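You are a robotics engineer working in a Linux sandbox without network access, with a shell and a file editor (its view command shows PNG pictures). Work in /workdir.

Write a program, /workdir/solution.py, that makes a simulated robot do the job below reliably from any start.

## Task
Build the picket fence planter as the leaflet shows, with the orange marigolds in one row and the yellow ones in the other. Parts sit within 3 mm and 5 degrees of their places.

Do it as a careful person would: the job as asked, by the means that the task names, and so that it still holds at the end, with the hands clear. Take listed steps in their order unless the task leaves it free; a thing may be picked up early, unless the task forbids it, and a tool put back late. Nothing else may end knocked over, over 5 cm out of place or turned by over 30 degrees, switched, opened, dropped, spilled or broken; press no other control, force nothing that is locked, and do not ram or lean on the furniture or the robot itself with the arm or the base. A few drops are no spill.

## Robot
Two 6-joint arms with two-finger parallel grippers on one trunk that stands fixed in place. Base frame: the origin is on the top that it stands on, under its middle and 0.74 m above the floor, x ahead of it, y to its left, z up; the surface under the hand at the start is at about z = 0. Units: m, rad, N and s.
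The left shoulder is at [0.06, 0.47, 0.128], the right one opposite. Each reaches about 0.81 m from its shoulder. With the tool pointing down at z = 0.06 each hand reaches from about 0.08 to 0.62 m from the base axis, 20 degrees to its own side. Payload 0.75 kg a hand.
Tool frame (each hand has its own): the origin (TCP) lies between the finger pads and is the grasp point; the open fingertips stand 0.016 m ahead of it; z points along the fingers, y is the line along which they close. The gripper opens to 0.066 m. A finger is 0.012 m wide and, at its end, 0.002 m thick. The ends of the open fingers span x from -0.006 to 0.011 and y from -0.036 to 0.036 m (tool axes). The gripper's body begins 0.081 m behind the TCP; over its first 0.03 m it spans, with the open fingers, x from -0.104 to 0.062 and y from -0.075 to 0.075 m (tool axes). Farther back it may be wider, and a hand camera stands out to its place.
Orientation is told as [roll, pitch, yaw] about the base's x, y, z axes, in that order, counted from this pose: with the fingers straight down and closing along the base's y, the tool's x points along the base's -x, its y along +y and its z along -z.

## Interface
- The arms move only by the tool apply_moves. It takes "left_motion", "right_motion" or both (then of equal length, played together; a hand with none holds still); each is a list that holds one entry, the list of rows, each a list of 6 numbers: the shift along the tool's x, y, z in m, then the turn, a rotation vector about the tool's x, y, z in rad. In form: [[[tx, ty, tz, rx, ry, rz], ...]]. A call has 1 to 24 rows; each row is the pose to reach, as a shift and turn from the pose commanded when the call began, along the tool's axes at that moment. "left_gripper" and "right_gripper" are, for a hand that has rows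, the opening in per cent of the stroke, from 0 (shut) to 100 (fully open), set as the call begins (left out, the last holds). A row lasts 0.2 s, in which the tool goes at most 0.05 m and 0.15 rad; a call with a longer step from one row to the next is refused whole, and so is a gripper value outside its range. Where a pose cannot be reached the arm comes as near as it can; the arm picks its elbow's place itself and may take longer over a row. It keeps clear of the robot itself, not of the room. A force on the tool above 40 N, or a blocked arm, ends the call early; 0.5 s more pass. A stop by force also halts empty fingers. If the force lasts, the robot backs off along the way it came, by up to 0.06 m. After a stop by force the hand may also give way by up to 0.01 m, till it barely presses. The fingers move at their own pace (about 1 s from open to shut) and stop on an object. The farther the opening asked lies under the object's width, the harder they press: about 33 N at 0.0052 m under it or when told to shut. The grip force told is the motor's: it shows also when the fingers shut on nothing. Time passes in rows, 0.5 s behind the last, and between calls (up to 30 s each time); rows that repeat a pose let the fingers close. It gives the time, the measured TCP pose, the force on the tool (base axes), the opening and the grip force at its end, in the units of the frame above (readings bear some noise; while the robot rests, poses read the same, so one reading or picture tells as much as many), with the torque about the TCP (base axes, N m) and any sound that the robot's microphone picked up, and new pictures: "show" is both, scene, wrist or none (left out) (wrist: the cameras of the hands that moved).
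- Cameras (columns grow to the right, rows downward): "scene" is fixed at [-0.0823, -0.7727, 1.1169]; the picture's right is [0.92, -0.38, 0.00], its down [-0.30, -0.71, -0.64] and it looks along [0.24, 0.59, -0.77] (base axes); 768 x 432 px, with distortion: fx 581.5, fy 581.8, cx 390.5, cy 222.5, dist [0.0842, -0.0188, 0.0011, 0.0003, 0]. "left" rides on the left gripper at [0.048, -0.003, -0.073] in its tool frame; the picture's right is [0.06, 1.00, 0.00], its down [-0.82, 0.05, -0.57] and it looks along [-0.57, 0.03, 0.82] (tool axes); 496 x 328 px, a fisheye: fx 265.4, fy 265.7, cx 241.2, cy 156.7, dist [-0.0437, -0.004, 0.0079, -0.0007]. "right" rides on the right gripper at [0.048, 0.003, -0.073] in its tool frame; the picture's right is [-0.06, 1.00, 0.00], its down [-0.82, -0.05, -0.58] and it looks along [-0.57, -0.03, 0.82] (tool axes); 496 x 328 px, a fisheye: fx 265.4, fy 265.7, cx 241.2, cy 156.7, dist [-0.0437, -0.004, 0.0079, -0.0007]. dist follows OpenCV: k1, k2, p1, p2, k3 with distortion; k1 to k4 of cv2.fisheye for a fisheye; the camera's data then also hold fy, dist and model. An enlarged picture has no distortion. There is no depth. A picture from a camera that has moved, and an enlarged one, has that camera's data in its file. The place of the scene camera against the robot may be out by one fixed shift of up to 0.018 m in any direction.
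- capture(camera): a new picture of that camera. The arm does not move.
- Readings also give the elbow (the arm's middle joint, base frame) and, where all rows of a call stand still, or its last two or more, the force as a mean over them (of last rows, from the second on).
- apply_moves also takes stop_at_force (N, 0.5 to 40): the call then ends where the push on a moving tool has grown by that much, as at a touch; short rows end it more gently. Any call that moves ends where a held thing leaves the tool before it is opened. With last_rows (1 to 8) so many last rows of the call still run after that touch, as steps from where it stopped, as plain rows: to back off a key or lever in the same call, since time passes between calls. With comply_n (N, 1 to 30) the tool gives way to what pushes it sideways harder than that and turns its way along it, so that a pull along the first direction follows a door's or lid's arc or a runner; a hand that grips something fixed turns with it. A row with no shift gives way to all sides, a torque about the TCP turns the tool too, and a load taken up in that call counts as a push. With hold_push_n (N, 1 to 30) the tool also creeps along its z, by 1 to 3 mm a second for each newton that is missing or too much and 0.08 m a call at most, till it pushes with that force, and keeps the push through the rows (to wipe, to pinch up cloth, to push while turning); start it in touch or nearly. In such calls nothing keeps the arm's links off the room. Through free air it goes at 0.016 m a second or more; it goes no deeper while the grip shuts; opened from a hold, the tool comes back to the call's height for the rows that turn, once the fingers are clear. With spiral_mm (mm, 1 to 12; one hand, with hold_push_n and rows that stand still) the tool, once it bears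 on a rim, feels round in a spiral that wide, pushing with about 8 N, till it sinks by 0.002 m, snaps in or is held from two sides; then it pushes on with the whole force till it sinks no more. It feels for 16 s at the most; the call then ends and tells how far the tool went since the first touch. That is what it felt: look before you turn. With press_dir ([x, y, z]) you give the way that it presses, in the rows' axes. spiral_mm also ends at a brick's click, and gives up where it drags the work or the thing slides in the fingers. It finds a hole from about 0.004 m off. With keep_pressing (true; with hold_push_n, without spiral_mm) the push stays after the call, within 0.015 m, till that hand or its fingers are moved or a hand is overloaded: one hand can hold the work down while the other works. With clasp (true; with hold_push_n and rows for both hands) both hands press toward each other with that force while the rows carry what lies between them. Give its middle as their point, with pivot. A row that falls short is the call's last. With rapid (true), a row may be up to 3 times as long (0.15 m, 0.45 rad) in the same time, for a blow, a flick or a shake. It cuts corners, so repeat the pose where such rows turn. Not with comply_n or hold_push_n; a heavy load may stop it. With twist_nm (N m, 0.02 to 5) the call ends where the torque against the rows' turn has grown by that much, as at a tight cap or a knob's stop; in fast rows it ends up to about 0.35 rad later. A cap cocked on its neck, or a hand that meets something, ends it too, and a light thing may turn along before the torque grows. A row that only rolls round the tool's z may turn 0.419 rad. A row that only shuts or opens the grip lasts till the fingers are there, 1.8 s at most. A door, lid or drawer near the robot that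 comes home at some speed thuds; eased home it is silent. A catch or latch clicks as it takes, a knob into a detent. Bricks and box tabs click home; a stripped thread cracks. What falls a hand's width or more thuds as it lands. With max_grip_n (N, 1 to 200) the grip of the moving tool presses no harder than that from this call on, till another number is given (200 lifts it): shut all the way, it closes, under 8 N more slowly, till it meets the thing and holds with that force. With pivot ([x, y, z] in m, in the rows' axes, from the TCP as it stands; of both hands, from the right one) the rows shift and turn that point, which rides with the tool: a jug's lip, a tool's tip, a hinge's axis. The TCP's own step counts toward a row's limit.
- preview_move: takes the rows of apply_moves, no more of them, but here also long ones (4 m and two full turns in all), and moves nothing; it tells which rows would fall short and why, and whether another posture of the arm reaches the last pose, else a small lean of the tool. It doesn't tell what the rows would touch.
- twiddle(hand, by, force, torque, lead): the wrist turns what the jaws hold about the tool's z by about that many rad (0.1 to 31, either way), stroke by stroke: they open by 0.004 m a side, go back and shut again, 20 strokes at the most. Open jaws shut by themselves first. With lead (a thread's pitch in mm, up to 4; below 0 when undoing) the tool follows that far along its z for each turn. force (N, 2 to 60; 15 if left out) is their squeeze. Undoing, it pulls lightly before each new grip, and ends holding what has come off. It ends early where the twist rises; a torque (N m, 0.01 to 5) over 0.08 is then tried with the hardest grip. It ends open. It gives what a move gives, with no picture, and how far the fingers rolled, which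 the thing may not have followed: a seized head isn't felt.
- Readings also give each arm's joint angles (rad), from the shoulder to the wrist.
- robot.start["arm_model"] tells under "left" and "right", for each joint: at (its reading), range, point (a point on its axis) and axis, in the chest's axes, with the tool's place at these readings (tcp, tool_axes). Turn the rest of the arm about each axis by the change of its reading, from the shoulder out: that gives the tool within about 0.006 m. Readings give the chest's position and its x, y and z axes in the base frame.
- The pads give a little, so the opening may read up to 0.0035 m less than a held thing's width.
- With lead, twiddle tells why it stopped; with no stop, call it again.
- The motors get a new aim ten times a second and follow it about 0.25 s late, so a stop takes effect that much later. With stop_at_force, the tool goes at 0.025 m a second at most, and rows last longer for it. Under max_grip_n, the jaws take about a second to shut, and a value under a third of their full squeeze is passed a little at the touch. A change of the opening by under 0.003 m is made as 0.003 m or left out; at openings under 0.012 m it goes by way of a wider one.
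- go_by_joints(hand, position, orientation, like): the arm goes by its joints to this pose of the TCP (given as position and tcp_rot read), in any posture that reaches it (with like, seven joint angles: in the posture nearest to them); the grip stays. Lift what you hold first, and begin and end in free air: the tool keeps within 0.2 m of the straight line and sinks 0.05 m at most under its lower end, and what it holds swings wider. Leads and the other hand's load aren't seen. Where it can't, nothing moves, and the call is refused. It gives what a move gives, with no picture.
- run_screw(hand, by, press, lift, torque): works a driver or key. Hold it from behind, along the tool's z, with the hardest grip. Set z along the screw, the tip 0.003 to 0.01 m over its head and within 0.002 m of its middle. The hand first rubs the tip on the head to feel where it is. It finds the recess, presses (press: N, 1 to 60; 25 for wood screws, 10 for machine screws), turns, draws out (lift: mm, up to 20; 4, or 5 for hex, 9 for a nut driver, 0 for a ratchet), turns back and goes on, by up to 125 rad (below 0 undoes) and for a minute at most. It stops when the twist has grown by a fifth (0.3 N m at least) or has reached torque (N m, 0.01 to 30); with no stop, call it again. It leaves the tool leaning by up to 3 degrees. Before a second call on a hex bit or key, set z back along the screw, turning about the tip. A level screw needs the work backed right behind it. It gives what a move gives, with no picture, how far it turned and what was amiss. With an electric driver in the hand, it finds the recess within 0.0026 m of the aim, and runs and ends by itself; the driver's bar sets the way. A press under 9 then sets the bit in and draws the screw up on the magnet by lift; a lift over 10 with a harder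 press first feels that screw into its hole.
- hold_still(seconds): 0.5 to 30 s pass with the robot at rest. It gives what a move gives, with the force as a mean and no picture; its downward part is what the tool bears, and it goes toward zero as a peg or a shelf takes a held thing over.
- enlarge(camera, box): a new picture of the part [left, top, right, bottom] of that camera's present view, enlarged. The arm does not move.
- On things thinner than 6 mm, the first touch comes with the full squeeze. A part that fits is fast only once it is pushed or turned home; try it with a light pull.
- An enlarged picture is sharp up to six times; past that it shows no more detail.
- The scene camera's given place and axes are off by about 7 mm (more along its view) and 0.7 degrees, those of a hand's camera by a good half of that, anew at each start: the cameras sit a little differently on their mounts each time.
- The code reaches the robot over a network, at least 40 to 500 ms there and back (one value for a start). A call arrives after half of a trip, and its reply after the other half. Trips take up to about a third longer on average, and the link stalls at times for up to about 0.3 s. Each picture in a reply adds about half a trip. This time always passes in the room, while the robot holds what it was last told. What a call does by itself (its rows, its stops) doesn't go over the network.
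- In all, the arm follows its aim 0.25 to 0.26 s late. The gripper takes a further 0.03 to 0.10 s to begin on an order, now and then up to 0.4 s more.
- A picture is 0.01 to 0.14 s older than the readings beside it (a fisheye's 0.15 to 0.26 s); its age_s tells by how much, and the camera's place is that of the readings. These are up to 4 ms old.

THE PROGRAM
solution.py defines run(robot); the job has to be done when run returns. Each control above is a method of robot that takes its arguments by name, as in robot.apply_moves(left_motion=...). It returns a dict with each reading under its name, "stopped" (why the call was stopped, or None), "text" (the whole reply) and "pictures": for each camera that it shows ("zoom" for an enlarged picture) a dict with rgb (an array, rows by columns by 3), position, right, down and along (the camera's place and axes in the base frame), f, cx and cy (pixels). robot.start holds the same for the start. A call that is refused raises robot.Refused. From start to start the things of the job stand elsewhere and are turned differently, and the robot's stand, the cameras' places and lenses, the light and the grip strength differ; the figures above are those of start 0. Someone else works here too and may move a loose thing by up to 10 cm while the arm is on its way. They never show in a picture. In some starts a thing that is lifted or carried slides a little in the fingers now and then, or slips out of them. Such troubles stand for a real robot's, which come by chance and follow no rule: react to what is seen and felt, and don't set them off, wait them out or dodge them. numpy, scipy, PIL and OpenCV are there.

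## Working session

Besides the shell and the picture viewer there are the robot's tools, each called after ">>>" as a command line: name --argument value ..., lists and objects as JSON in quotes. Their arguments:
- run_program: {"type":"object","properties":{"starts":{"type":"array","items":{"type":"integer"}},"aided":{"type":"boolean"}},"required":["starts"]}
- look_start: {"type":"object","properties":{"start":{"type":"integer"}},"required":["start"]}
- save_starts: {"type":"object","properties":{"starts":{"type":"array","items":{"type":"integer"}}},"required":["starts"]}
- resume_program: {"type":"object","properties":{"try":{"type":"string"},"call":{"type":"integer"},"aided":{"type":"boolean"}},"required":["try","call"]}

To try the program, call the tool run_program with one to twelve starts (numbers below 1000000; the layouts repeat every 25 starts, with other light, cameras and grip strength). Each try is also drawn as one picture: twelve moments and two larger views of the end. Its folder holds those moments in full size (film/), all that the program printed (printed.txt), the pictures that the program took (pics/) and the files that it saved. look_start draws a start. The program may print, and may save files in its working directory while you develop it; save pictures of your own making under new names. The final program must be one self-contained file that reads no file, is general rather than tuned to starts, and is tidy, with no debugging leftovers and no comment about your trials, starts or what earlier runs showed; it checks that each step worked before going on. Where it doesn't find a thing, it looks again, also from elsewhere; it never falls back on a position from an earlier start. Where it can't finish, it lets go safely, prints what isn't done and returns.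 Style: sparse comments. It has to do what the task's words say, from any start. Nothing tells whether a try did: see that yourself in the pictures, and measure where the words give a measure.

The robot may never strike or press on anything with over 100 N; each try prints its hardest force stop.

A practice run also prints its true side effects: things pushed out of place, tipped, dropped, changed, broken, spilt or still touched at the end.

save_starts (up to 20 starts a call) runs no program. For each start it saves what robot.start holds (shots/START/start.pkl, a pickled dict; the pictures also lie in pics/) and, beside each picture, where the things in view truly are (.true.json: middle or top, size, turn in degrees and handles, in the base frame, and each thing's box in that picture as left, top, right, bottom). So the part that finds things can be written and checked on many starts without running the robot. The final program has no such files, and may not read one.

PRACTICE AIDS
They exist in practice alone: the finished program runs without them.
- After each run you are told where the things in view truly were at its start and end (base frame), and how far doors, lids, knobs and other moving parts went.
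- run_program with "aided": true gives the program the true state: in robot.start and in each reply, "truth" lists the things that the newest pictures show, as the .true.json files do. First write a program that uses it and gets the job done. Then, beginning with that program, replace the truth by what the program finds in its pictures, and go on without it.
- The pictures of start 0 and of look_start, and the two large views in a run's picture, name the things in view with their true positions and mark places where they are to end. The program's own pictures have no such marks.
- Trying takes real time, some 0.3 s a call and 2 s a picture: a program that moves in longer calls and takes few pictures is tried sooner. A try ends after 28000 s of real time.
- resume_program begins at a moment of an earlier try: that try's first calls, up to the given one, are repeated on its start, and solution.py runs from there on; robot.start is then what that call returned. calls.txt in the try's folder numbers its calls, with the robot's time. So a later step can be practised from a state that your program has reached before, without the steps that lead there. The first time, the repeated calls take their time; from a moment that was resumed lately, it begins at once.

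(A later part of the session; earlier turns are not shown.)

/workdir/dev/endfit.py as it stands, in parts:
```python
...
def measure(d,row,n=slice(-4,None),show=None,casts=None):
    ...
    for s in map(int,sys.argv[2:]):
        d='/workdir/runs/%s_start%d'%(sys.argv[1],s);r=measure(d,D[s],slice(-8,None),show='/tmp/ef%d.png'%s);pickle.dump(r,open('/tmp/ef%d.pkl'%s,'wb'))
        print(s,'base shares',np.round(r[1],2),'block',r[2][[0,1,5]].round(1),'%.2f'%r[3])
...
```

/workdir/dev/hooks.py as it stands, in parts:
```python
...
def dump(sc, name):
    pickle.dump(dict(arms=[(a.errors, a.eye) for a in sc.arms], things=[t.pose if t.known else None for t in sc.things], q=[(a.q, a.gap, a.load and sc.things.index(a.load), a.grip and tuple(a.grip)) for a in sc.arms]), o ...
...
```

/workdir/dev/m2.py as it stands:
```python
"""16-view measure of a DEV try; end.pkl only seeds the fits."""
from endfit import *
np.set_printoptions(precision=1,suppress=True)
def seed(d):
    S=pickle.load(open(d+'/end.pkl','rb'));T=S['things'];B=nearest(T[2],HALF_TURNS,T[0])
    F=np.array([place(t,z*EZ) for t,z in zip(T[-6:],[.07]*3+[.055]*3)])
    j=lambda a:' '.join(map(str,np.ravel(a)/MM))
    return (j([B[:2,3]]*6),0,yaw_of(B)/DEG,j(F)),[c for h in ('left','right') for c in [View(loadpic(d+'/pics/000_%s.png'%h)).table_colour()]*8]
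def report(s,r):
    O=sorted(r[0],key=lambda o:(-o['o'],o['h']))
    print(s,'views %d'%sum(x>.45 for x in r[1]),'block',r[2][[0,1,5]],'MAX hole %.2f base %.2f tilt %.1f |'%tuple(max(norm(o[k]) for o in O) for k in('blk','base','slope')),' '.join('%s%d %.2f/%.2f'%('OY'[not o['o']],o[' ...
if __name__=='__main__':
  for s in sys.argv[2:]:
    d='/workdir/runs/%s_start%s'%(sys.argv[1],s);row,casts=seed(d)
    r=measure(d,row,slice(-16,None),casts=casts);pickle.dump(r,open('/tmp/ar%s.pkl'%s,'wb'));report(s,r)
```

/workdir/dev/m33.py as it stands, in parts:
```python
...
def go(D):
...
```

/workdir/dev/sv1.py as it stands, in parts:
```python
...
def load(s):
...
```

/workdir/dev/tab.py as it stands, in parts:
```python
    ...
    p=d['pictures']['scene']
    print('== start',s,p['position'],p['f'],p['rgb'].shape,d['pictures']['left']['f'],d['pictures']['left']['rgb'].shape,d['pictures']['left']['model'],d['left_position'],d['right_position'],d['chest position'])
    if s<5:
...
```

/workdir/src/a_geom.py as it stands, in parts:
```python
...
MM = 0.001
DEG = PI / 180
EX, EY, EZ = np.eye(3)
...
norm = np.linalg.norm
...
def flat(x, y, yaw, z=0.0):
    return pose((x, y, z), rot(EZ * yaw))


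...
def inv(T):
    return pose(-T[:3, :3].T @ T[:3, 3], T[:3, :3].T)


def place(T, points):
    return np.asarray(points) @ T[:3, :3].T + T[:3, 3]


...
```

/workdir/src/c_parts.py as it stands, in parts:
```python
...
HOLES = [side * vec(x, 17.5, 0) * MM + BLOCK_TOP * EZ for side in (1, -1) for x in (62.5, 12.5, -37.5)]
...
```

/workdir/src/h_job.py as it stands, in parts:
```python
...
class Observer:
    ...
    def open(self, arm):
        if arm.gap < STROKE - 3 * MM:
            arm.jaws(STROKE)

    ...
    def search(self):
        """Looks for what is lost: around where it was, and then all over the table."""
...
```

View /workdir/runs/056_start256/film.png

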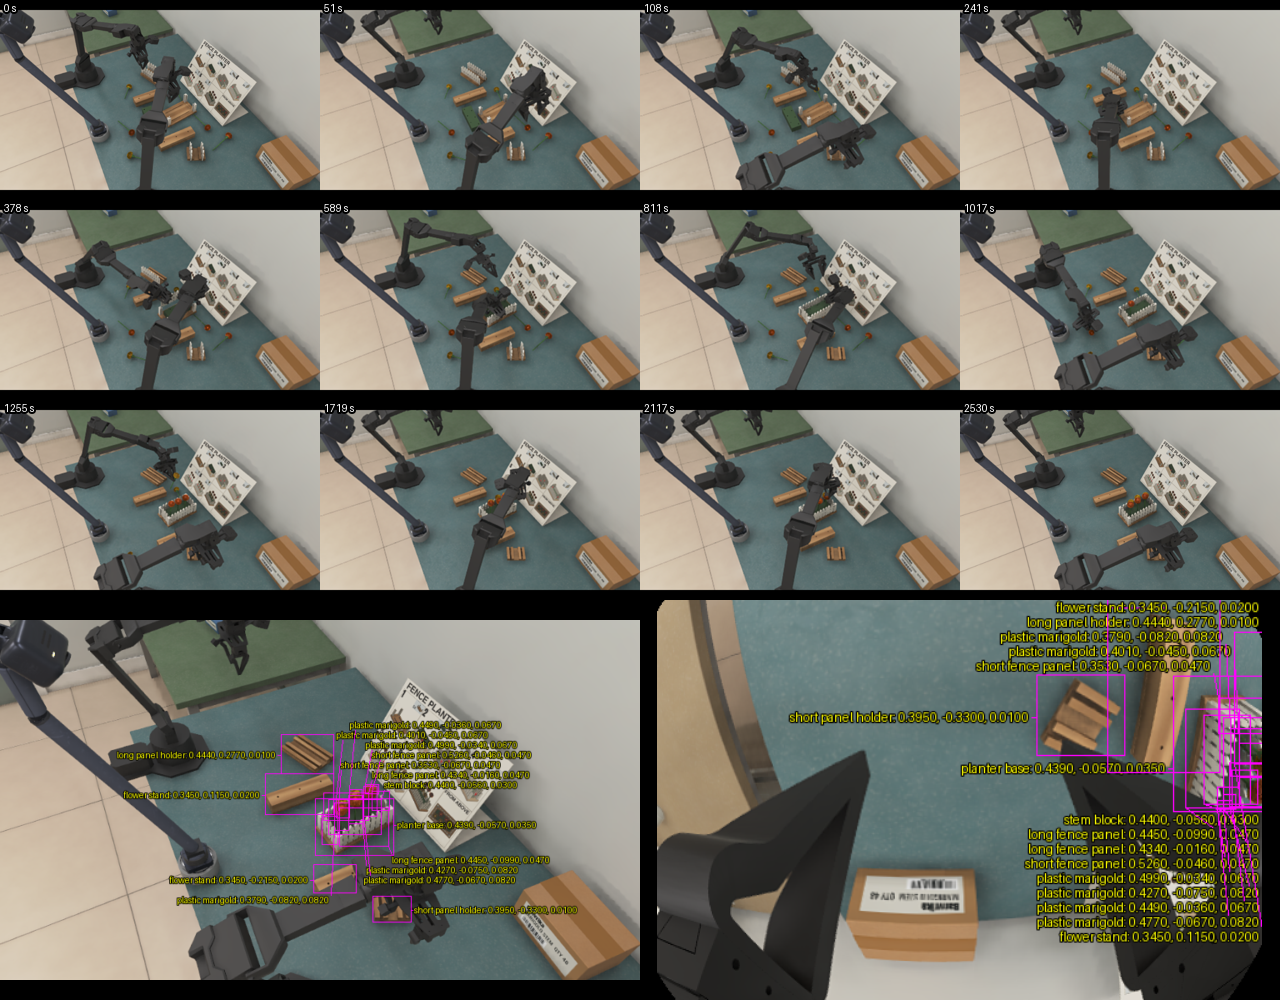

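```bash
cd /workdir/dev; cat m33.py | grep -v "^[0-9]*:(" ; cat > m56.py <<'E'
from m33 import go
D={
248:("442 -46 443 -46 441 -88 444 -5 356 -43 530 -50",178,178,"505 -30 67 431 -62 82 454 -31 67 382 -59 82 407 -29 67 479 -64 82"),
249:("331 -148 331 -149 300 -176 361 -119 391 -211 270 -85",134,134,"345 -186 67 316 -110 82 277 -116 67 386 -179 82 308 -152 67 352 -144 82"),
250:("285 -41 285 -41 244 -44 327 -39 290 -128 280 46",-86,93.7,"266 20 67 302 -1 82 271 -81 67 306 -105 82 268 -30 67 302 -54 82"),
251:("443 -28 442 -28 414 3 471 -58 379 -87 505 32",43,-136.7,"441 -7 67 482 -13 82 405 -42 67 411 -83 82 477 27 67 443 -50 82"),
252:("400 -65 401 -65 368 -94 432 -38 344 0 457 -131",131,131,"347 -32 67 454 -103 82 380 -69 67 420 -63 82 410 -105 67 389 -28 82"),
253:("407 -55 408 -54 366 -55 450 -55 408 33 408 -142",-90,-90,"389 10 67 424 -115 82 390 -40 67 424 -69 82 388 -94 67 426 -18 82"),
254:("390 -159 391 -158 348 -162 432 -155 384 -73 397 -245",-86,94,"368 -99 67 404 -121 82 371 -148 67 407 -168 82 374 -196 67 411 -217 82"),
255:("299 -55 300 -56 339 -47 258 -64 280 30 318 -139",-77,103,"267 -1 67 321 -65 82 289 -96 67 330 -110 82 279 -49 67 307 -17 82"),
256:("439 -57 440 -56 445 -99 434 -16 353 -67 526 -46",7,7,"499 -34 67 427 -75 82 401 -45 67 379 -82 82 449 -36 67 477 -67 82"),
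257:("462 -50 462 -51 427 -28 499 -72 509 23 417 -124",-122,-122,"479 11 67 443 -112 82 430 -73 67 469 -71 82 452 -31 67 496 -29 82"),
258:("428 -2 428 -2 446 35 410 -40 349 34 507 -39",156,156,"410 -15 67 448 9 82 361 7 67 400 31 82 457 -32 67 495 -12 82"),
259:("350 6 350 5 307 4 391 7 347 92 351 -81",-89,91.3,"335 -33 67 366 46 82 332 69 67 369 -8 82 331 18 67 371 -56 82"),
}
if __name__=='__main__': go(D)
E
python m56.py
cat > m3.py <<'E'
"""Measures a final-build try from its last 8 pictures."""
from m2 import *
D=__import__('m'+str(int(sys.argv[1]))).D
for s in map(int,sys.argv[2:]):
    d='/workdir/runs/%s_start%d'%(sys.argv[1],s)
    r=measure(d,D[s],slice(-8,None),show='/tmp/ef%d.png'%s);pickle.dump(r,open('/tmp/ef%d.pkl'%s,'wb'));report(s,r)
E
(python m3.py 056 248 249 250 251 252 253 > /tmp/a.txt 2>&1 &); python m3.py 056 254 255 256 257 258 259 > /tmp/b.txt 2>&1; sleep 10; cat /tmp/a.txt /tmp/b.txt
```

```text
import numpy as np
# base, block, 2 long, 2 short (x y), base yaw, block yaw, flowers (x y z)
D={
}
H=np.array([(62.5,17.5),(12.5,17.5),(-37.5,17.5)]);H=np.vstack([H,-H])
def go(D):
  A=[]
  for s,(p,yb,yk,f) in D.items():
    P=np.array(p.split(),float).reshape(-1,2);F=np.array(f.split(),float).reshape(-1,3)
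    d=P[4]-P[5];y=np.degrees(np.arctan2(d[1],d[0]));w=lambda a:(a-yk+90)%180-90
    y=yk+np.clip(np.mean([w(y),w(yb),0]),-.5,.5);c,n=np.cos(np.radians(y)),np.sin(np.radians(y));R=np.array([[c,-n],[n,c]])
    mid=P[[0,2,3,4,5]].mean(0);L=np.abs((P-mid)@R)-[(0,0),(0,0),(0,42),(0,42),(87,0),(87,0)]
    k=np.clip(mid,P[1]-.5,P[1]+.5)*.5+P[1]*.5
    G=(F[:,:2]-k)@R;i=np.linalg.norm(G[:,None]-H,axis=2).argmin(1);E=G-H[i];e=np.linalg.norm(E,axis=1);o=F[:,2]>75
    print(s,'block/panels max %.1f'%np.linalg.norm(L,axis=1).max(),'rows ok',len(set(i[o]//3))==1 and len(set(i))==6,'orange',e[o].round(1),'yellow',e[~o].round(1),E[e>3].round(1).tolist());A+=list(e[o])
  print(np.mean(A),np.std(A))
if __name__=='__main__': go(D)
248 block/panels max 0.7 rows ok True orange [1.8 3.3 1.2] yellow [1.3 2.7 2. ] [[-2.2, -2.5]]
249 block/panels max 1.3 rows ok True orange [1.4 2.7 1.6] yellow [2.  2.2 1.5] []
250 block/panels max 0.8 rows ok True orange [2.4 2.7 2.1] yellow [2.4 1.7 1.2] []
251 block/panels max 0.8 rows ok True orange [1.9 2.4 2.3] yellow [1.8 2.5 1.5] []
252 block/panels max 1.0 rows ok True orange [2.2 2.2 2.6] yellow [2.5 1.9 2.1] []
253 block/panels max 0.8 rows ok True orange [2.2 2.6 1.4] yellow [2.2 1.8 3.3] [[2.2, -2.4]]
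254 block/panels max 1.1 rows ok True orange [2.1 2.6 2.9] yellow [2.  1.7 2.2] []
255 block/panels max 1.6 rows ok True orange [1.7 2.9 2.2] yellow [2.9 2.1 1.8] []
256 block/panels max 1.2 rows ok True orange [2.5 1.2 2.9] yellow [2.8 1.7 1.7] []
257 block/panels max 1.1 rows ok True orange [1.4 1.5 1.2] yellow [1.6 2.5 2. ] []
258 block/panels max 1.2 rows ok True orange [1.5 2.1 2.8] yellow [2.1 2.9 2.5] []
259 block/panels max 1.0 rows ok True orange [2.9 1.9 2.6] yellow [2.  1.9 1.2] []
2.163736184764668 0.5712180623425638
248 views 8 block [-0.7  0.2 -0.9] MAX hole 2.59 base 2.85 tilt 4.4 | O0 2.49/2.85 O1 1.57/2.07 O2 1.81/1.32 Y3 2.49/1.81 Y4 2.59/2.38 Y5 1.88/2.35
249 views 8 block [-0.9  0.6  3.1] MAX hole 2.49 base 2.78 tilt 3.3 | O3 2.29/1.36 O4 1.57/0.77 O5 1.60/1.76 Y0 2.38/2.78 Y1 1.57/1.96 Y2 2.49/1.68
250 views 8 block [ 0.7  0.3 -7.7] MAX hole 2.72 base 2.39 tilt 4.2 | O3 2.72/2.25 O4 1.96/1.90 O5 1.99/2.39 Y0 2.08/1.90 Y1 1.77/1.33 Y2 2.36/1.38
251 views 8 block [ 0.9 -0.1  9.9] MAX hole 2.67 base 2.43 tilt 3.2 | O0 2.67/2.30 O1 1.73/2.43 O2 2.08/1.91 Y3 2.20/1.04 Y4 2.34/1.58 Y5 2.30/2.02
252 views 8 block [-0.  -0.4 10. ] MAX hole 2.81 base 2.45 tilt 4.1 | O3 2.81/1.83 O4 1.54/1.33 O5 2.13/1.91 Y0 2.23/2.45 Y1 1.99/2.06 Y2 2.45/1.67
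253 views 8 block [-0.   0.3  3.4] MAX hole 2.65 base 2.37 tilt 3.7 | O0 1.80/1.62 O1 1.81/1.62 O2 1.64/1.76 Y3 2.04/1.99 Y4 2.15/2.14 Y5 2.65/2.37
254 views 8 block [ 1.  -0.9  1.8] MAX hole 2.78 base 2.43 tilt 3.9 | O3 2.22/2.43 O4 2.78/2.35 O5 2.10/0.84 Y0 1.51/0.69 Y1 2.42/1.10 Y2 1.77/1.68
255 views 8 block [-0.4 -0.7  3. ] MAX hole 2.56 base 2.51 tilt 3.6 | O3 2.56/2.11 O4 1.58/2.51 O5 1.51/1.71 Y0 2.12/2.42 Y1 1.98/2.45 Y2 2.26/1.19
256 views 8 block [ 0.2  0.4 -4.8] MAX hole 3.14 base 3.18 tilt 3.4 | O3 1.69/1.22 O4 2.17/2.24 O5 3.14/3.18 Y0 2.44/2.31 Y1 1.76/1.94 Y2 2.05/1.66
257 views 8 block [ 0.5  0.2 -0.4] MAX hole 2.60 base 2.54 tilt 3.8 | O0 1.37/0.78 O1 1.43/1.72 O2 1.51/1.82 Y3 1.94/2.43 Y4 1.73/1.89 Y5 2.60/2.54
258 views 8 block [ 0.2 -0.2  8.2] MAX hole 2.97 base 2.91 tilt 3.5 | O3 2.97/2.91 O4 2.30/2.08 O5 1.62/1.78 Y0 1.91/2.15 Y1 1.98/1.89 Y2 2.26/2.69
259 views 8 block [-0.7 -0.2  2.7] MAX hole 2.55 base 2.45 tilt 3.4 | O3 2.11/2.21 O4 1.83/2.45 O5 2.55/1.94 Y0 2.53/2.27 Y1 1.41/0.86 Y2 1.82/2.38
```

```bash
cd /workdir/dev; python - <<'E'
import pickle,numpy as np
np.set_printoptions(precision=1,suppress=True)
rows=[]
for s in range(248,260):
    r=pickle.load(open('/tmp/ef%d.pkl'%s,'rb'))
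    for o in r[0]:
        heart,mid=(126.5,70) if o['o'] else (96.5,55);head=o['piv']+np.radians(o['slope'])*(heart-18)
        lever=(mid-36)/(heart-36);model=lever*head+(1-lever)*.9*np.sign(head)
        top=o['piv']+np.radians(o['slope'])*18
        rows.append((np.linalg.norm(o['blk']),np.linalg.norm(model),o['o']))
        if max(np.linalg.norm(o['blk']),np.linalg.norm(o['base']))>2.7: print(s,'OY'[not o['o']],o['h'],'head',head,'stem at top',top,'mid',o['blk'],'%.2f'%np.linalg.norm(o['blk']),'model %.2f'%np.linalg.norm(model),'base %.2f'%np.linalg.norm(o['base']),'truth mid',(o['truth']),'share %.2f'%o['share'])
R=np.array(rows)
for k in (1,0): d=(R[:,0]-R[:,1])[R[:,2]==k];print('orange' if k else 'yellow','measured-model',d.mean().round(2),d.std().round(2))
E
```

```text
248 O 0 head [-2.2 -3.2] stem at top [-1.1 -1.1] mid [-1.6 -1.9] 2.49 model 2.25 base 2.85 truth mid [-2.4 -2.8] share 0.62
249 Y 0 head [-2.8 -3.6] stem at top [-1.1 -0.9] mid [-1.7 -1.7] 2.38 model 2.30 base 2.78 truth mid [-2.4 -1. ] share 0.73
250 O 3 head [-5.7  0. ] stem at top [-0.8 -0.2] mid [-2.7 -0.1] 2.72 model 2.77 base 2.25 truth mid [-2.5  0.9] share 0.64
252 O 3 head [-2.5  4. ] stem at top [-0.9  1.3] mid [-1.5  2.4] 2.81 model 2.57 base 1.83 truth mid [-1.   1.4] share 0.74
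254 O 4 head [0.8 5.8] stem at top [0.5 0.7] mid [0.7 2.7] 2.78 model 2.89 base 2.35 truth mid [2.2 1.4] share 0.69
256 O 5 head [-2.4  5. ] stem at top [-0.7  1.4] mid [-1.4  2.8] 3.14 model 2.86 base 3.18 truth mid [-1.4  3. ] share 0.55
258 O 3 head [-6.  -0.8] stem at top [-0.9 -0.9] mid [-2.9 -0.8] 2.97 model 2.94 base 2.91 truth mid [-2.6 -1. ] share 0.71
orange measured-model -0.07 0.17
yellow measured-model -0.06 0.17
```

View /tmp/ef256.png

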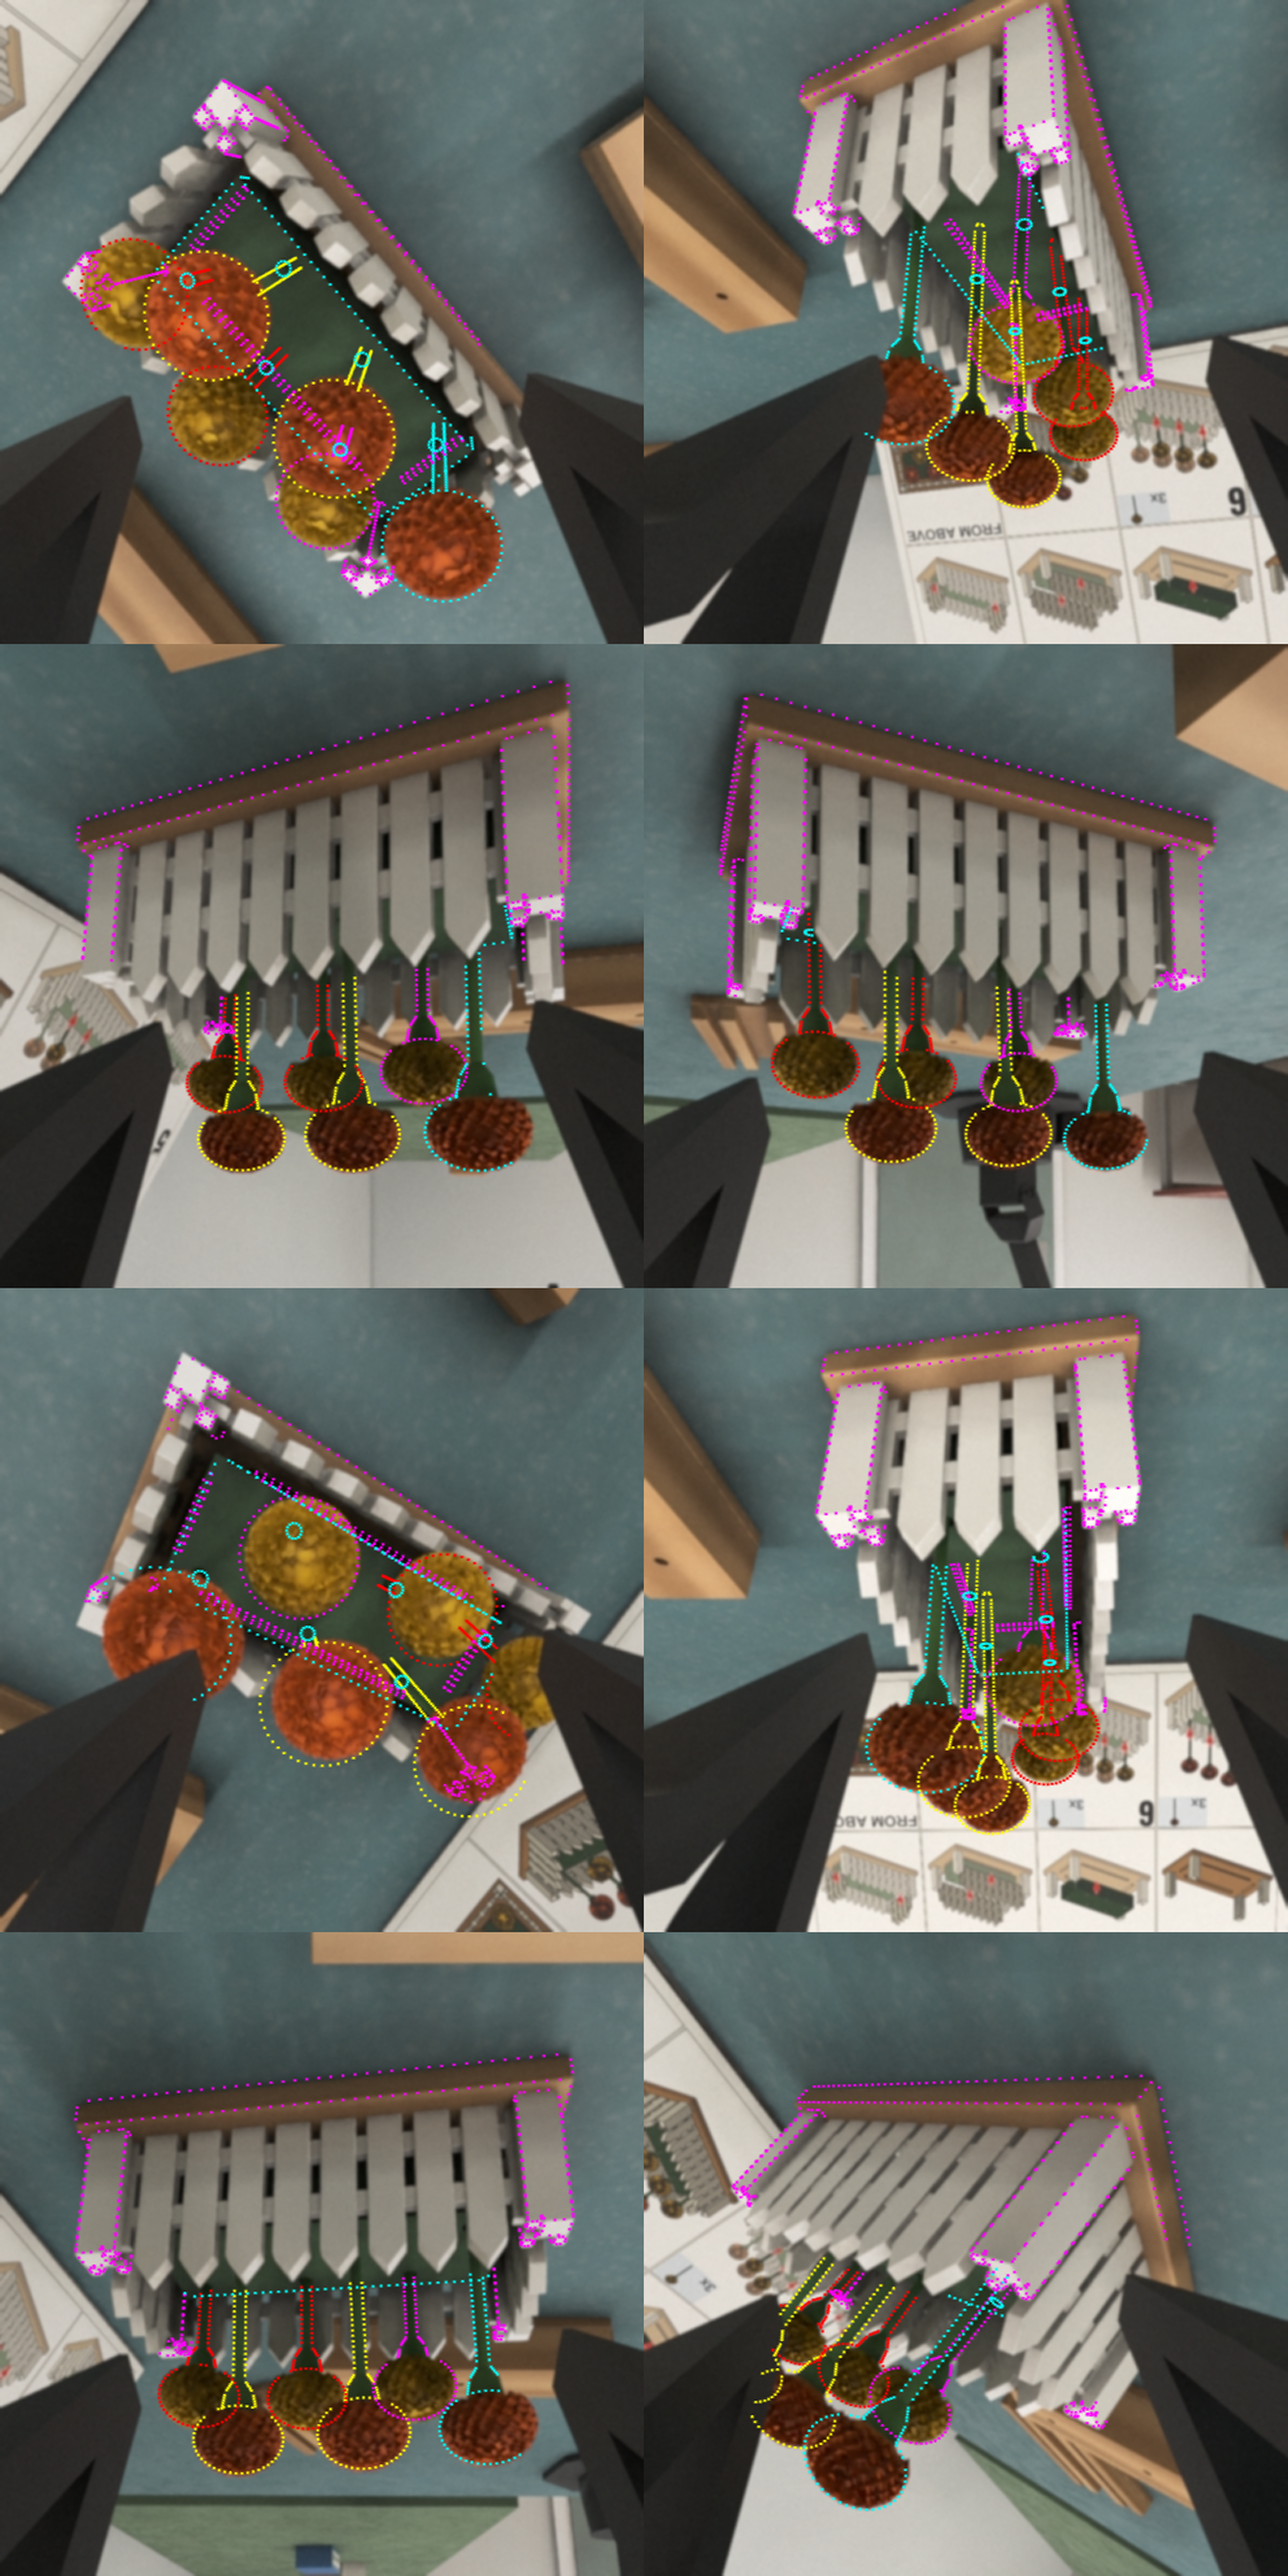

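```bash
cd /workdir/dev; cat nl.py | head -30; cat > pol.py <<'E'
"""Offline comparison of nudge policies with a jump model fitted to the logs."""
import numpy as np,re,glob
n=np.linalg.norm;rg=np.random.default_rng(1)
SEQ={'O':[],'Y':[]}
for f in glob.glob('/workdir/runs/05[45]_start*/dbg.txt'):
    for l in open(f):
        m=re.search(r'NUDGE (\w)\d.*\] \[(.*)\]',l)
        if m: SEQ[m[1]].append(np.array(m[2].split(),float))
J={}
for k,S in SEQ.items():
    first=[];nxt=[]
    for s in S:
        s=np.maximum.accumulate(np.r_[0,s]);d=np.diff(s);big=np.flatnonzero(s>3)
        if len(big):
            first.append(s[big[0]]);nxt+=[x for x in d[big[0]:] if x>.45]
    J[k]=np.array(first),np.array(nxt);print(k,len(S),'first',np.percentile(first,(10,50,90)),'next',np.percentile(nxt or [0],(10,50,90)))
def run(k,new,shift):
    h_,mid=(126.5,70) if k=='O' else (96.5,55);full=.9+.056*(h_-36);lev=(mid-36)/(h_-36)
    def miss(h,sh):
        m=lev*h+(1-lev)*.9*np.sign(h);return max(n(m),n(m+sh))
    H=full*rg.choice([-1,1],2)*np.where(rg.random(2)<.75,1,rg.random(2));c=0;cost=rg.uniform(0,3,2)+(1.5,0)
    while True:
        sh=shift+rg.normal(size=2)*.12;h=np.clip(H+rg.normal(size=2)*.25,-full,full);t=2.5 if k=='O' else 2.65
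        lee=np.interp(c,(3,8,14),(t,2.75,3)) if new else np.interp(c,(2,6),(t,3));m=miss(h,sh);wall=abs(h)>.7*full
        if m<lee or c>=(14 if new else 9): break
        opts=[]
        for a in (0,1):
            s,o=h.copy(),h.copy();s[a]=-sh[a];o[a]=-.38*full*np.sign(h[a])
            aim=s if a and (wall.all() if new>1 else wall[0]) and miss(o,sh)>lee else o;p=aim-h
            left=miss(h+p/(n(p)+1e-9)*max(n(p),full) if new>1 else aim,sh)
            if (wall[a] or left<m-.1) and n(p)>2: opts.append((cost[a]+rg.uniform(0,.3*c)+(left>lee)*(5+4*a),a,p[a]))
        if not opts: break
        _,a,p=min(opts);d=rg.choice(J[k][0])
        while d<abs(p)-1.1: d+=rg.choice(J[k][1] if len(J[k][1]) else [2])
        H[a]=np.clip(H[a]+np.sign(p)*d,-full,full);c+=1
        if rg.random()<.2: H[1-a]=np.clip(H[1-a]+rg.normal()*4,-full,full)
    return miss(H,shift),c
for k in 'OY':
    for new in (0,1,2):
        R=np.array([run(k,new,rg.uniform(-1,1,2)) for _ in range(4000)])
        print(k,new,'>3: %.2f%%  >2.8: %.1f%%  nudges %.2f  p99 %d'%(100*(R[:,0]>3).mean(),100*(R[:,0]>2.8).mean(),R[:,1].mean(),np.percentile(R[:,1],99)))
E
python pol.py
```

```text
import sys,re
run=sys.argv[1]
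for n in sys.argv[2:]:
    L=[l.rstrip() for l in open('/workdir/runs/%s_start%s/dbg.txt'%(run,n)) if ' LEAN ' in l or ' NUDGE ' in l]
    P=lambda l:{m[0]:m[1:] for m in re.findall(r'([OY]\d)\((\S+?),(\S+?)\|(\S+?),(\S+?)\)(\S+)',l)}
    print('==',n);prev=None
    for k,l in enumerate(L):
        if ' NUDGE ' in l:
            f=l.split()[3];a=P(next(x for x in L[k::-1] if ' LEAN ' in x))[f];b=P(next((x for x in L[k:] if ' LEAN ' in x),'')).get(f,'?????')
            print('  %s %s b(%s,%s) (%s,%s)%s -> (%s,%s)%s'%(l.split()[1],f,*a[2:4],*a[:2],a[4],*b[:2],b[4]),re.sub(r'\s+',' ',re.sub(r'\[[^\]]*\]','',l[l.index('('):],count=1)).replace(', ',',').replace('travel','t'))
    for l in [x for x in L if ' LEAN ' in x][-2:]: print('  end',' '.join('%s %s'%(k,v[4]) for k,v in P(l).items()))
O 161 first [4.7 6.3 7.5] next [0.59 1.6  3.21]
Y 57 first [3.96 4.8  7.14] next [0.83 1.35 1.87]
O 0 >3: 0.12%  >2.8: 0.7%  nudges 2.17  p99 6
O 1 >3: 0.00%  >2.8: 0.1%  nudges 2.29  p99 7
O 2 >3: 0.03%  >2.8: 0.1%  nudges 2.16  p99 6
Y 0 >3: 0.00%  >2.8: 0.9%  nudges 0.86  p99 3
Y 1 >3: 0.05%  >2.8: 0.8%  nudges 0.89  p99 4
Y 2 >3: 0.00%  >2.8: 0.5%  nudges 0.84  p99 3
```

```bash
cd /workdir/dev; cat > cn.py <<'E'
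"""Counts nudges per flower in a final-build try from the pictures' camera poses."""
from endfit import *
import json
D=__import__('m'+str(int(sys.argv[1]))).D
for s in map(int,sys.argv[2:]):
    d='/workdir/runs/%s_start%d'%(sys.argv[1],s);p,yb,yk,f=D[s];P=np.array(p.split(),float).reshape(-1,2)*MM;F=np.array(f.split(),float).reshape(-1,3)*MM
    B=flat(*P[[0,2,3,4,5]].mean(0),yk*DEG);names=['OY'[int(c[2]<.075)]+str(min(range(6),key=lambda i:norm((HOLES[i]-c)[:2]))) for c in place(inv(B),F)]
    Hd=F+np.where(F[:,2:]>.075,.0565,.0415)*EZ
    js=sorted(glob.glob(d+'/pics/*_zoom.json'),key=lambda f:int(os.path.basename(f).split('_')[0]));C=[json.load(open(j)) for j in js]
    out=[];k=0
    while k<len(C):
        j=k
        while j+1<len(C) and norm(np.subtract(C[j+1]['position'],C[k]['position']))<.003: j+=1
        if j-k>=2:
            e,a=np.array(C[j]['position']),np.array(C[j]['along']);t=e+a*.095;i=norm(Hd-t,axis=1).argmin();out.append(names[i])
        k=j+1
    print(s,len(out),' '.join(out))
E
python cn.py 056 $(seq 248 259)
```

```text
248 24 O0 O0 Y3 Y3 Y3 Y3 Y3 Y3 O1 O2 O1 O2 O0 O1 O1 O2 O0 O0 O0 O0 O0 O0 O0 O0
249 20 O3 Y0 O5 O5 O4 Y0 O4 O5 Y1 Y1 Y2 O4 O5 O5 O3 O3 O3 O3 O4 O5
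250 22 O5 O3 Y0 Y0 Y0 Y0 Y1 Y1 O5 Y1 Y1 Y0 O4 O3 O3 O5 O3 O4 O3 O3 O3 O3
251 23 Y3 O0 Y4 O0 Y3 Y3 O0 O1 O1 O0 O0 O1 O0 O0 O2 O2 O2 O2 O2 O2 O2 O0 O0
252 24 O5 Y0 Y2 Y0 O5 Y0 O5 O5 Y0 O3 O3 Y2 Y1 O3 O3 O5 O3 Y0 Y2 O3 O3 O3 O4 O5
253 14 O1 Y3 O0 Y3 O2 Y4 Y3 O1 O2 O0 O2 O1 O0 O0
254 33 Y0 Y0 O5 Y0 O5 Y1 O5 Y0 O4 Y2 O4 O5 O3 O4 O4 O4 O4 O4 O4 O3 O3 O3 O3 O3 O3 O5 O3 O5 O5 O5 O5 O5 O5
255 19 Y0 O3 Y1 Y0 O5 Y0 O5 O3 Y1 Y2 Y2 O4 O4 O3 O5 O4 O4 O5 O3
256 19 Y0 O4 Y0 Y0 O3 O4 Y1 O4 O3 Y1 O5 O5 O5 O5 O5 O5 O4 O3 O5
257 14 Y5 O0 O0 Y3 O0 Y3 O1 O1 O2 O0 Y4 O1 O2 O0
258 21 Y2 Y0 Y0 O4 Y2 Y0 Y2 O4 O3 O5 O3 O3 Y2 Y2 Y1 O3 O3 O3 O3 O4 O5
259 23 O3 O3 O3 O5 Y0 Y1 Y0 O3 O3 Y1 Y1 Y1 O4 O5 O3 O4 O3 O5 O5 O3 O3 O3 O5
```

```bash
cd /workdir/dev; sed -i 's/out.append(names\[i\])/out.append("%s:%d+%d"%(names[i],k,j-k+1))/' cn.py; python cn.py 056 256 257 258; cat ../runs/056_start257/pics/$(ls ../runs/056_start257/pics | grep zoom.json | tail -1) | tr -d ' \n'; echo; awk '{printf "%s", substr($4,1,1)}' ../runs/056_start257/calls.txt | tail -c 520; echo
```

```text
256 19 Y0:22+3 O4:30+3 Y0:57+3 Y0:65+3 O3:89+3 O4:108+3 Y1:117+9 O4:131+8 O3:144+7 Y1:156+8 O5:169+8 O5:182+6 O5:193+5 O5:203+6 O5:214+8 O5:227+7 O4:239+5 O3:249+7 O5:261+6
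257 14 Y5:22+3 O0:60+3 O0:68+3 Y3:76+3 O0:92+3 Y3:102+3 O1:110+3 O1:127+9 O2:141+7 O0:153+6 Y4:164+7 O1:176+5 O2:186+5 O0:196+7
258 21 Y2:38+3 Y0:54+3 Y0:70+3 O4:78+3 Y2:94+3 Y0:102+3 Y2:111+7 O4:123+9 O3:137+6 O5:148+9 O3:162+6 O3:173+9 Y2:187+9 Y2:201+7 Y1:213+8 O3:226+9 O3:240+8 O3:253+8 O3:266+8 O4:279+5 O5:289+5
{"position":[0.4529,0.0454,0.1576],"right":[0.7927,0.5077,-0.3374],"down":[0.3615,0.054,0.9308],"along":[0.4908,-0.8599,-0.1407],"f":375.8,"cx":207.6,"cy":305.7,"age_s":0.235}
eaeaaeaaaaaaaaaaaaaaaaaaaaeaeaaaaaeaaaaaaaaaaaaaaaaaaeaeaeaaeaaeaeaaeaaaaaaaaaaaaaaaaaaaaeaeaaaaaeaaaaaaaaaaaaaaeaeaeaeaeaaaaaaaaaaaaaaaaaaaaaaaeaaeaaaaeaaaaaaaaaaaaaaaaaeaaeaaaeaeaaeaaaaaaaaaaaaaaaaaaaaaaaeaeaaaaaeaaaaaaaaaaaaaaaeaeaeaeaaeaaeaeaaaaaaaeaeaeaeaeaeaeaeaeaaaaaaaeaaeaeaaeaaaeaaaaaaaaaaeaeaeaeaeaeaeaaaaaaaeaeaeaeaaeaaaaaaaeaeaeaeaeaeaaaaaaaeaeaeaeaaeaaaaaaeaeaeaeaeaeaeaaaaaaaeaaeaeaeaaeaaaaaaeaeaeaeaeaaaaaaaeaeaaeaeaeaaaaaaaaaaaeaeaeaeaeaaaaaaaeaaeaaeaeaeaaaaaaaeaeaeaeaeaeaeaaaaaaaeaaeaaeaaeaeaaeaeaaeaa
```

```bash
cd /workdir/dev; cat > cn2.py <<'E'
"""Head positions after each nudge of a final-build try."""
from endfit import *
import json
np.set_printoptions(precision=1,suppress=True)
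D=__import__('m'+str(int(sys.argv[1]))).D
for a in sys.argv[2:]:
    s,want=a.split(':');s=int(s)
    d='/workdir/runs/%s_start%d'%(sys.argv[1],s);p,yb,yk,f=D[s];P=np.array(p.split(),float).reshape(-1,2)*MM;F=np.array(f.split(),float).reshape(-1,3)*MM
    B=flat(*P[[0,2,3,4,5]].mean(0),yk*DEG);names=['OY'[int(c[2]<.075)]+str(min(range(6),key=lambda i:norm((HOLES[i]-c)[:2]))) for c in place(inv(B),F)]
    Hd=F+np.where(F[:,2:]>.075,.0565,.0415)*EZ
    js=sorted(glob.glob(d+'/pics/*_zoom.json'),key=lambda f:int(os.path.basename(f).split('_')[0]));C=[json.load(open(j)) for j in js]
    k=0;print('==',s,want,flush=True)
    while k<len(C):
        j=k
        while j+1<len(C) and norm(np.subtract(C[j+1]['position'],C[k]['position']))<.003: j+=1
        if j-k>=3:
            e,al=np.array(C[j]['position']),np.array(C[j]['along']);i=norm(Hd-(e+al*.095),axis=1).argmin()
            if names[i] in want:
                w=np.array(C[j]['right'])@B[:3,:3];r=measure(d,D[s],slice(j+1,j+5));o=r[0][i];heart=126.5 if o['o'] else 96.5
                print('  ',names[i],'pics',j-k+1,'closing',(w*10).round()/10,'-> head',o['piv']+np.radians(o['slope'])*(heart-18),'shift',(o['base']-o['blk']),'mid %.2f/%.2f'%(norm(o['blk']),norm(o['base'])),flush=True)
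        k=j+1
E
(python cn2.py 056 256:O5 258:O3 248:O0 251:O2 > /tmp/a.txt 2>&1 &); python cn2.py 056 254:O3O4O5 250:O3 > /tmp/b.txt 2>&1; sleep 20; cat /tmp/a.txt /tmp/b.txt
```

```text
== 256 O5
   O5 pics 8 closing [ 1.  -0.2 -0.1] -> head [2.6 3.9] shift [ 0.1 -0. ] mid 2.43/2.49
   O5 pics 6 closing [-0.1 -1.  -0.1] -> head [ 3.3 -2.3] shift [ 0.  -0.3] mid 1.88/2.10
   O5 pics 5 closing [0.1 1.  0.1] -> head [4.4 3.4] shift [ 0.2 -0.1] mid 2.71/2.77
   O5 pics 6 closing [-0.1 -1.  -0.1] -> head [ 4.5 -3. ] shift [ 0.2 -0. ] mid 2.38/2.54
   O5 pics 8 closing [-0.1 -1.  -0.1] -> head [5.7 5.1] shift [0.1 0.1] mid 3.29/3.42
   O5 pics 7 closing [0.1 1.  0.1] -> head [6.2 1. ] shift [ 0.1 -0. ] mid 2.64/2.72
   O5 pics 6 closing [-0.9 -0.3  0.2] -> head [-2.1  5.3] shift [ 0.2 -0.1] mid 3.23/3.10
== 258 O3
   O3 pics 6 closing [-0.8 -0.5 -0.2] -> head [-1.1 -5.4] shift [ 0.4 -0.6] mid 2.71/3.21
   O3 pics 6 closing [-0.  1.  0.] -> head [5.6 1.5] shift [ 0.4 -0.4] mid 3.06/3.36
   O3 pics 9 closing [-0.9 -0.3 -0.2] -> head [-3.5 -5.7] shift [ 0.4 -0.6] mid 3.33/3.78
   O3 pics 9 closing [-0.  1.  0.] -> head [-4.2  3.3] shift [ 0.2 -0.9] mid 2.59/1.89
   O3 pics 8 closing [-0.  1.  0.] -> head [-4.8 -3.1] shift [ 0.3 -0.6] mid 2.94/3.08
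   O3 pics 8 closing [ 0. -1. -0.] -> head [-5.5  4.9] shift [ 0.3 -0.8] mid 3.92/3.21
   O3 pics 8 closing [0.1 1.  0.2] -> head [-6.  -1.1] shift [ 0.5 -0.8] mid 3.23/3.09
== 248 O0
   O0 pics 4 closing [ 0.9 -0.2 -0.4] -> head [-1.4  5.1] shift [-0.8  0.2] mid 2.36/2.96
   O0 pics 7 closing [ 0. -1. -0.] -> head [-2.7 -4. ] shift [-0.7  0.1] mid 2.41/2.84
   O0 pics 8 closing [ 0.9  0.  -0.4] -> head [ 6.3 -3.9] shift [-0.8  0.1] mid 3.61/2.90
   O0 pics 4 closing [ 0.9  0.3 -0.4] -> head [-1.5 -5.7] shift [-0.8  0. ] mid 2.69/3.03
   O0 pics 7 closing [-0.  1.  0.] -> head [6.1 3.8] shift [-0.6  0.1] mid 3.25/2.88
   O0 pics 7 closing [ 0. -1. -0.] -> head [ 6.1 -2.2] shift [-0.7  0.2] mid 2.94/2.23
   O0 pics 8 closing [ 0. -1. -0.] -> head [5.8 4. ] shift [-0.7  0.2] mid 3.13/2.74
   O0 pics 6 closing [ 0. -1. -0.] -> head [ 6.4 -1.6] shift [-0.7  0.2] mid 3.26/2.49
   O0 pics 4 closing [-0.9 -0.3  0.4] -> head [-2.3 -3.3] shift [-0.7  0.2] mid 2.33/2.71
== 251 O2
   O2 pics 5 closing [ 0.9 -0.3  0.4] -> head [2.2 5.4] shift [ 0.7 -0.5] mid 2.96/2.83
   O2 pics 5 closing [-0. -1.  0.] -> head [ 2.7 -1.3] shift [ 0.7 -0.5] mid 1.69/2.56
   O2 pics 7 closing [-0. -1.  0.] -> head [3.2 5.8] shift [ 0.4 -0.5] mid 3.06/3.03
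   O2 pics 6 closing [ 0.9 -0.3  0.4] -> head [-5.8  5.5] shift [ 0.6 -0.6] mid 3.85/3.00
== 254 O3O4O5
   O4 pics 5 closing [ 0.9  0.4 -0.2] -> head [1. 6.] shift [ 0.9 -1.1] mid 3.06/2.57
   O4 pics 5 closing [-0. -1.  0.] -> head [ 1.3 -1.3] shift [ 1.  -0.9] mid 1.48/2.81
   O5 pics 6 closing [-0.9  0.4  0.3] -> head [-2.8  6. ] shift [ 0.9 -0.9] mid 3.06/1.89
   O3 pics 9 closing [ 0.9 -0.   0.4] -> head [-2.   5.6] shift [ 0.9 -1. ] mid 2.78/1.46
   O4 pics 7 closing [-0. -1.  0.] -> head [2.2 6.4] shift [ 1.1 -1. ] mid 3.13/2.86
   O4 pics 4 closing [ 0.  1. -0.] -> head [ 2.3 -1.1] shift [ 0.9 -1. ] mid 1.67/2.98
   O4 pics 6 closing [-0. -1.  0.] -> head [2.3 6.2] shift [ 0.9 -1. ] mid 3.23/2.92
   O4 pics 4 closing [0.1 1.  0. ] -> head [ 2.7 -1.6] shift [ 1. -1.] mid 1.96/3.36
   O4 pics 7 closing [-0. -1.  0.] -> head [2.8 6.4] shift [ 0.9 -1. ] mid 3.20/3.06
   O4 pics 7 closing [ 0.8 -0.5  0.2] -> head [-5.5  6.3] shift [ 0.9 -1. ] mid 3.87/2.55
   O3 pics 4 closing [0.9 0.2 0.4] -> head [4.  5.4] shift [ 0.9 -1. ] mid 3.26/3.20
   O3 pics 7 closing [0.9 0.  0.4] -> head [-5.4  5.4] shift [ 0.9 -1. ] mid 3.67/2.39
   O3 pics 7 closing [0.9 0.3 0.4] -> head [5.2 5.3] shift [ 0.8 -0.8] mid 3.67/3.88
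   O3 pics 8 closing [0.9 0.2 0.2] -> head [-3.6  5.6] shift [ 0.8 -1. ] mid 3.36/2.13
   O3 pics 8 closing [-0. -1. -0.] -> head [-4.7 -4.4] shift [ 0.8 -1. ] mid 2.92/3.30
   O3 pics 8 closing [-0.  -1.   0.2] -> head [-5.   2.3] shift [ 0.8 -0.8] mid 2.75/1.67
   O5 pics 8 closing [-0. -1.  0.] -> head [-4.3 -3.4] shift [ 0.8 -1. ] mid 2.81/3.15
   O3 pics 6 closing [0.9 0.  0.4] -> head [1.9 3.7] shift [ 0.7 -0.9] mid 2.18/2.29
   O5 pics 6 closing [-0. -1. -0.] -> head [-4.2  3.5] shift [ 0.7 -1. ] mid 2.75/1.58
   O5 pics 7 closing [0. 1. 0.] -> head [-5.4 -6.4] shift [ 0.7 -0.6] mid 4.04/4.08
   O5 pics 8 closing [-0.1  1.   0.2] -> head [-5.4  2.1] shift [ 0.9 -0.8] mid 2.88/1.78
   O5 pics 9 closing [-0.9  0.3  0.3] -> head [ 4.7 -4.7] shift [ 1.  -0.8] mid 3.19/4.48
   O5 pics 8 closing [ 0.9 -0.4 -0.3] -> head [-3.  -4.7] shift [ 1. -1.] mid 2.85/3.31
   O5 pics 7 closing [-0.1 -0.9  0.4] -> head [-3.4  2.3] shift [ 1.  -0.9] mid 2.22/0.87
== 250 O3
   O3 pics 5 closing [-0.9  0.1 -0.4] -> head [-5.4  1.1] shift [0.6 0.8] mid 2.44/2.15
   O3 pics 7 closing [-0.1 -1.  -0. ] -> head [ 1.8 -4.4] shift [0.6 0.8] mid 2.38/2.14
   O3 pics 6 closing [ 0.1 -1.  -0. ] -> head [3.3 1.9] shift [0.7 0.6] mid 2.00/2.94
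   O3 pics 6 closing [-0.1 -1.  -0.1] -> head [ 3.5 -5.4] shift [0.6 0.7] mid 3.00/2.86
   O3 pics 7 closing [ 0.9 -0.1  0.4] -> head [-5.9 -5.1] shift [0.6 0.8] mid 3.91/2.95
   O3 pics 7 closing [0.1 1.  0. ] -> head [-5.7 -0.1] shift [0.6 0.8] mid 2.89/2.56
```

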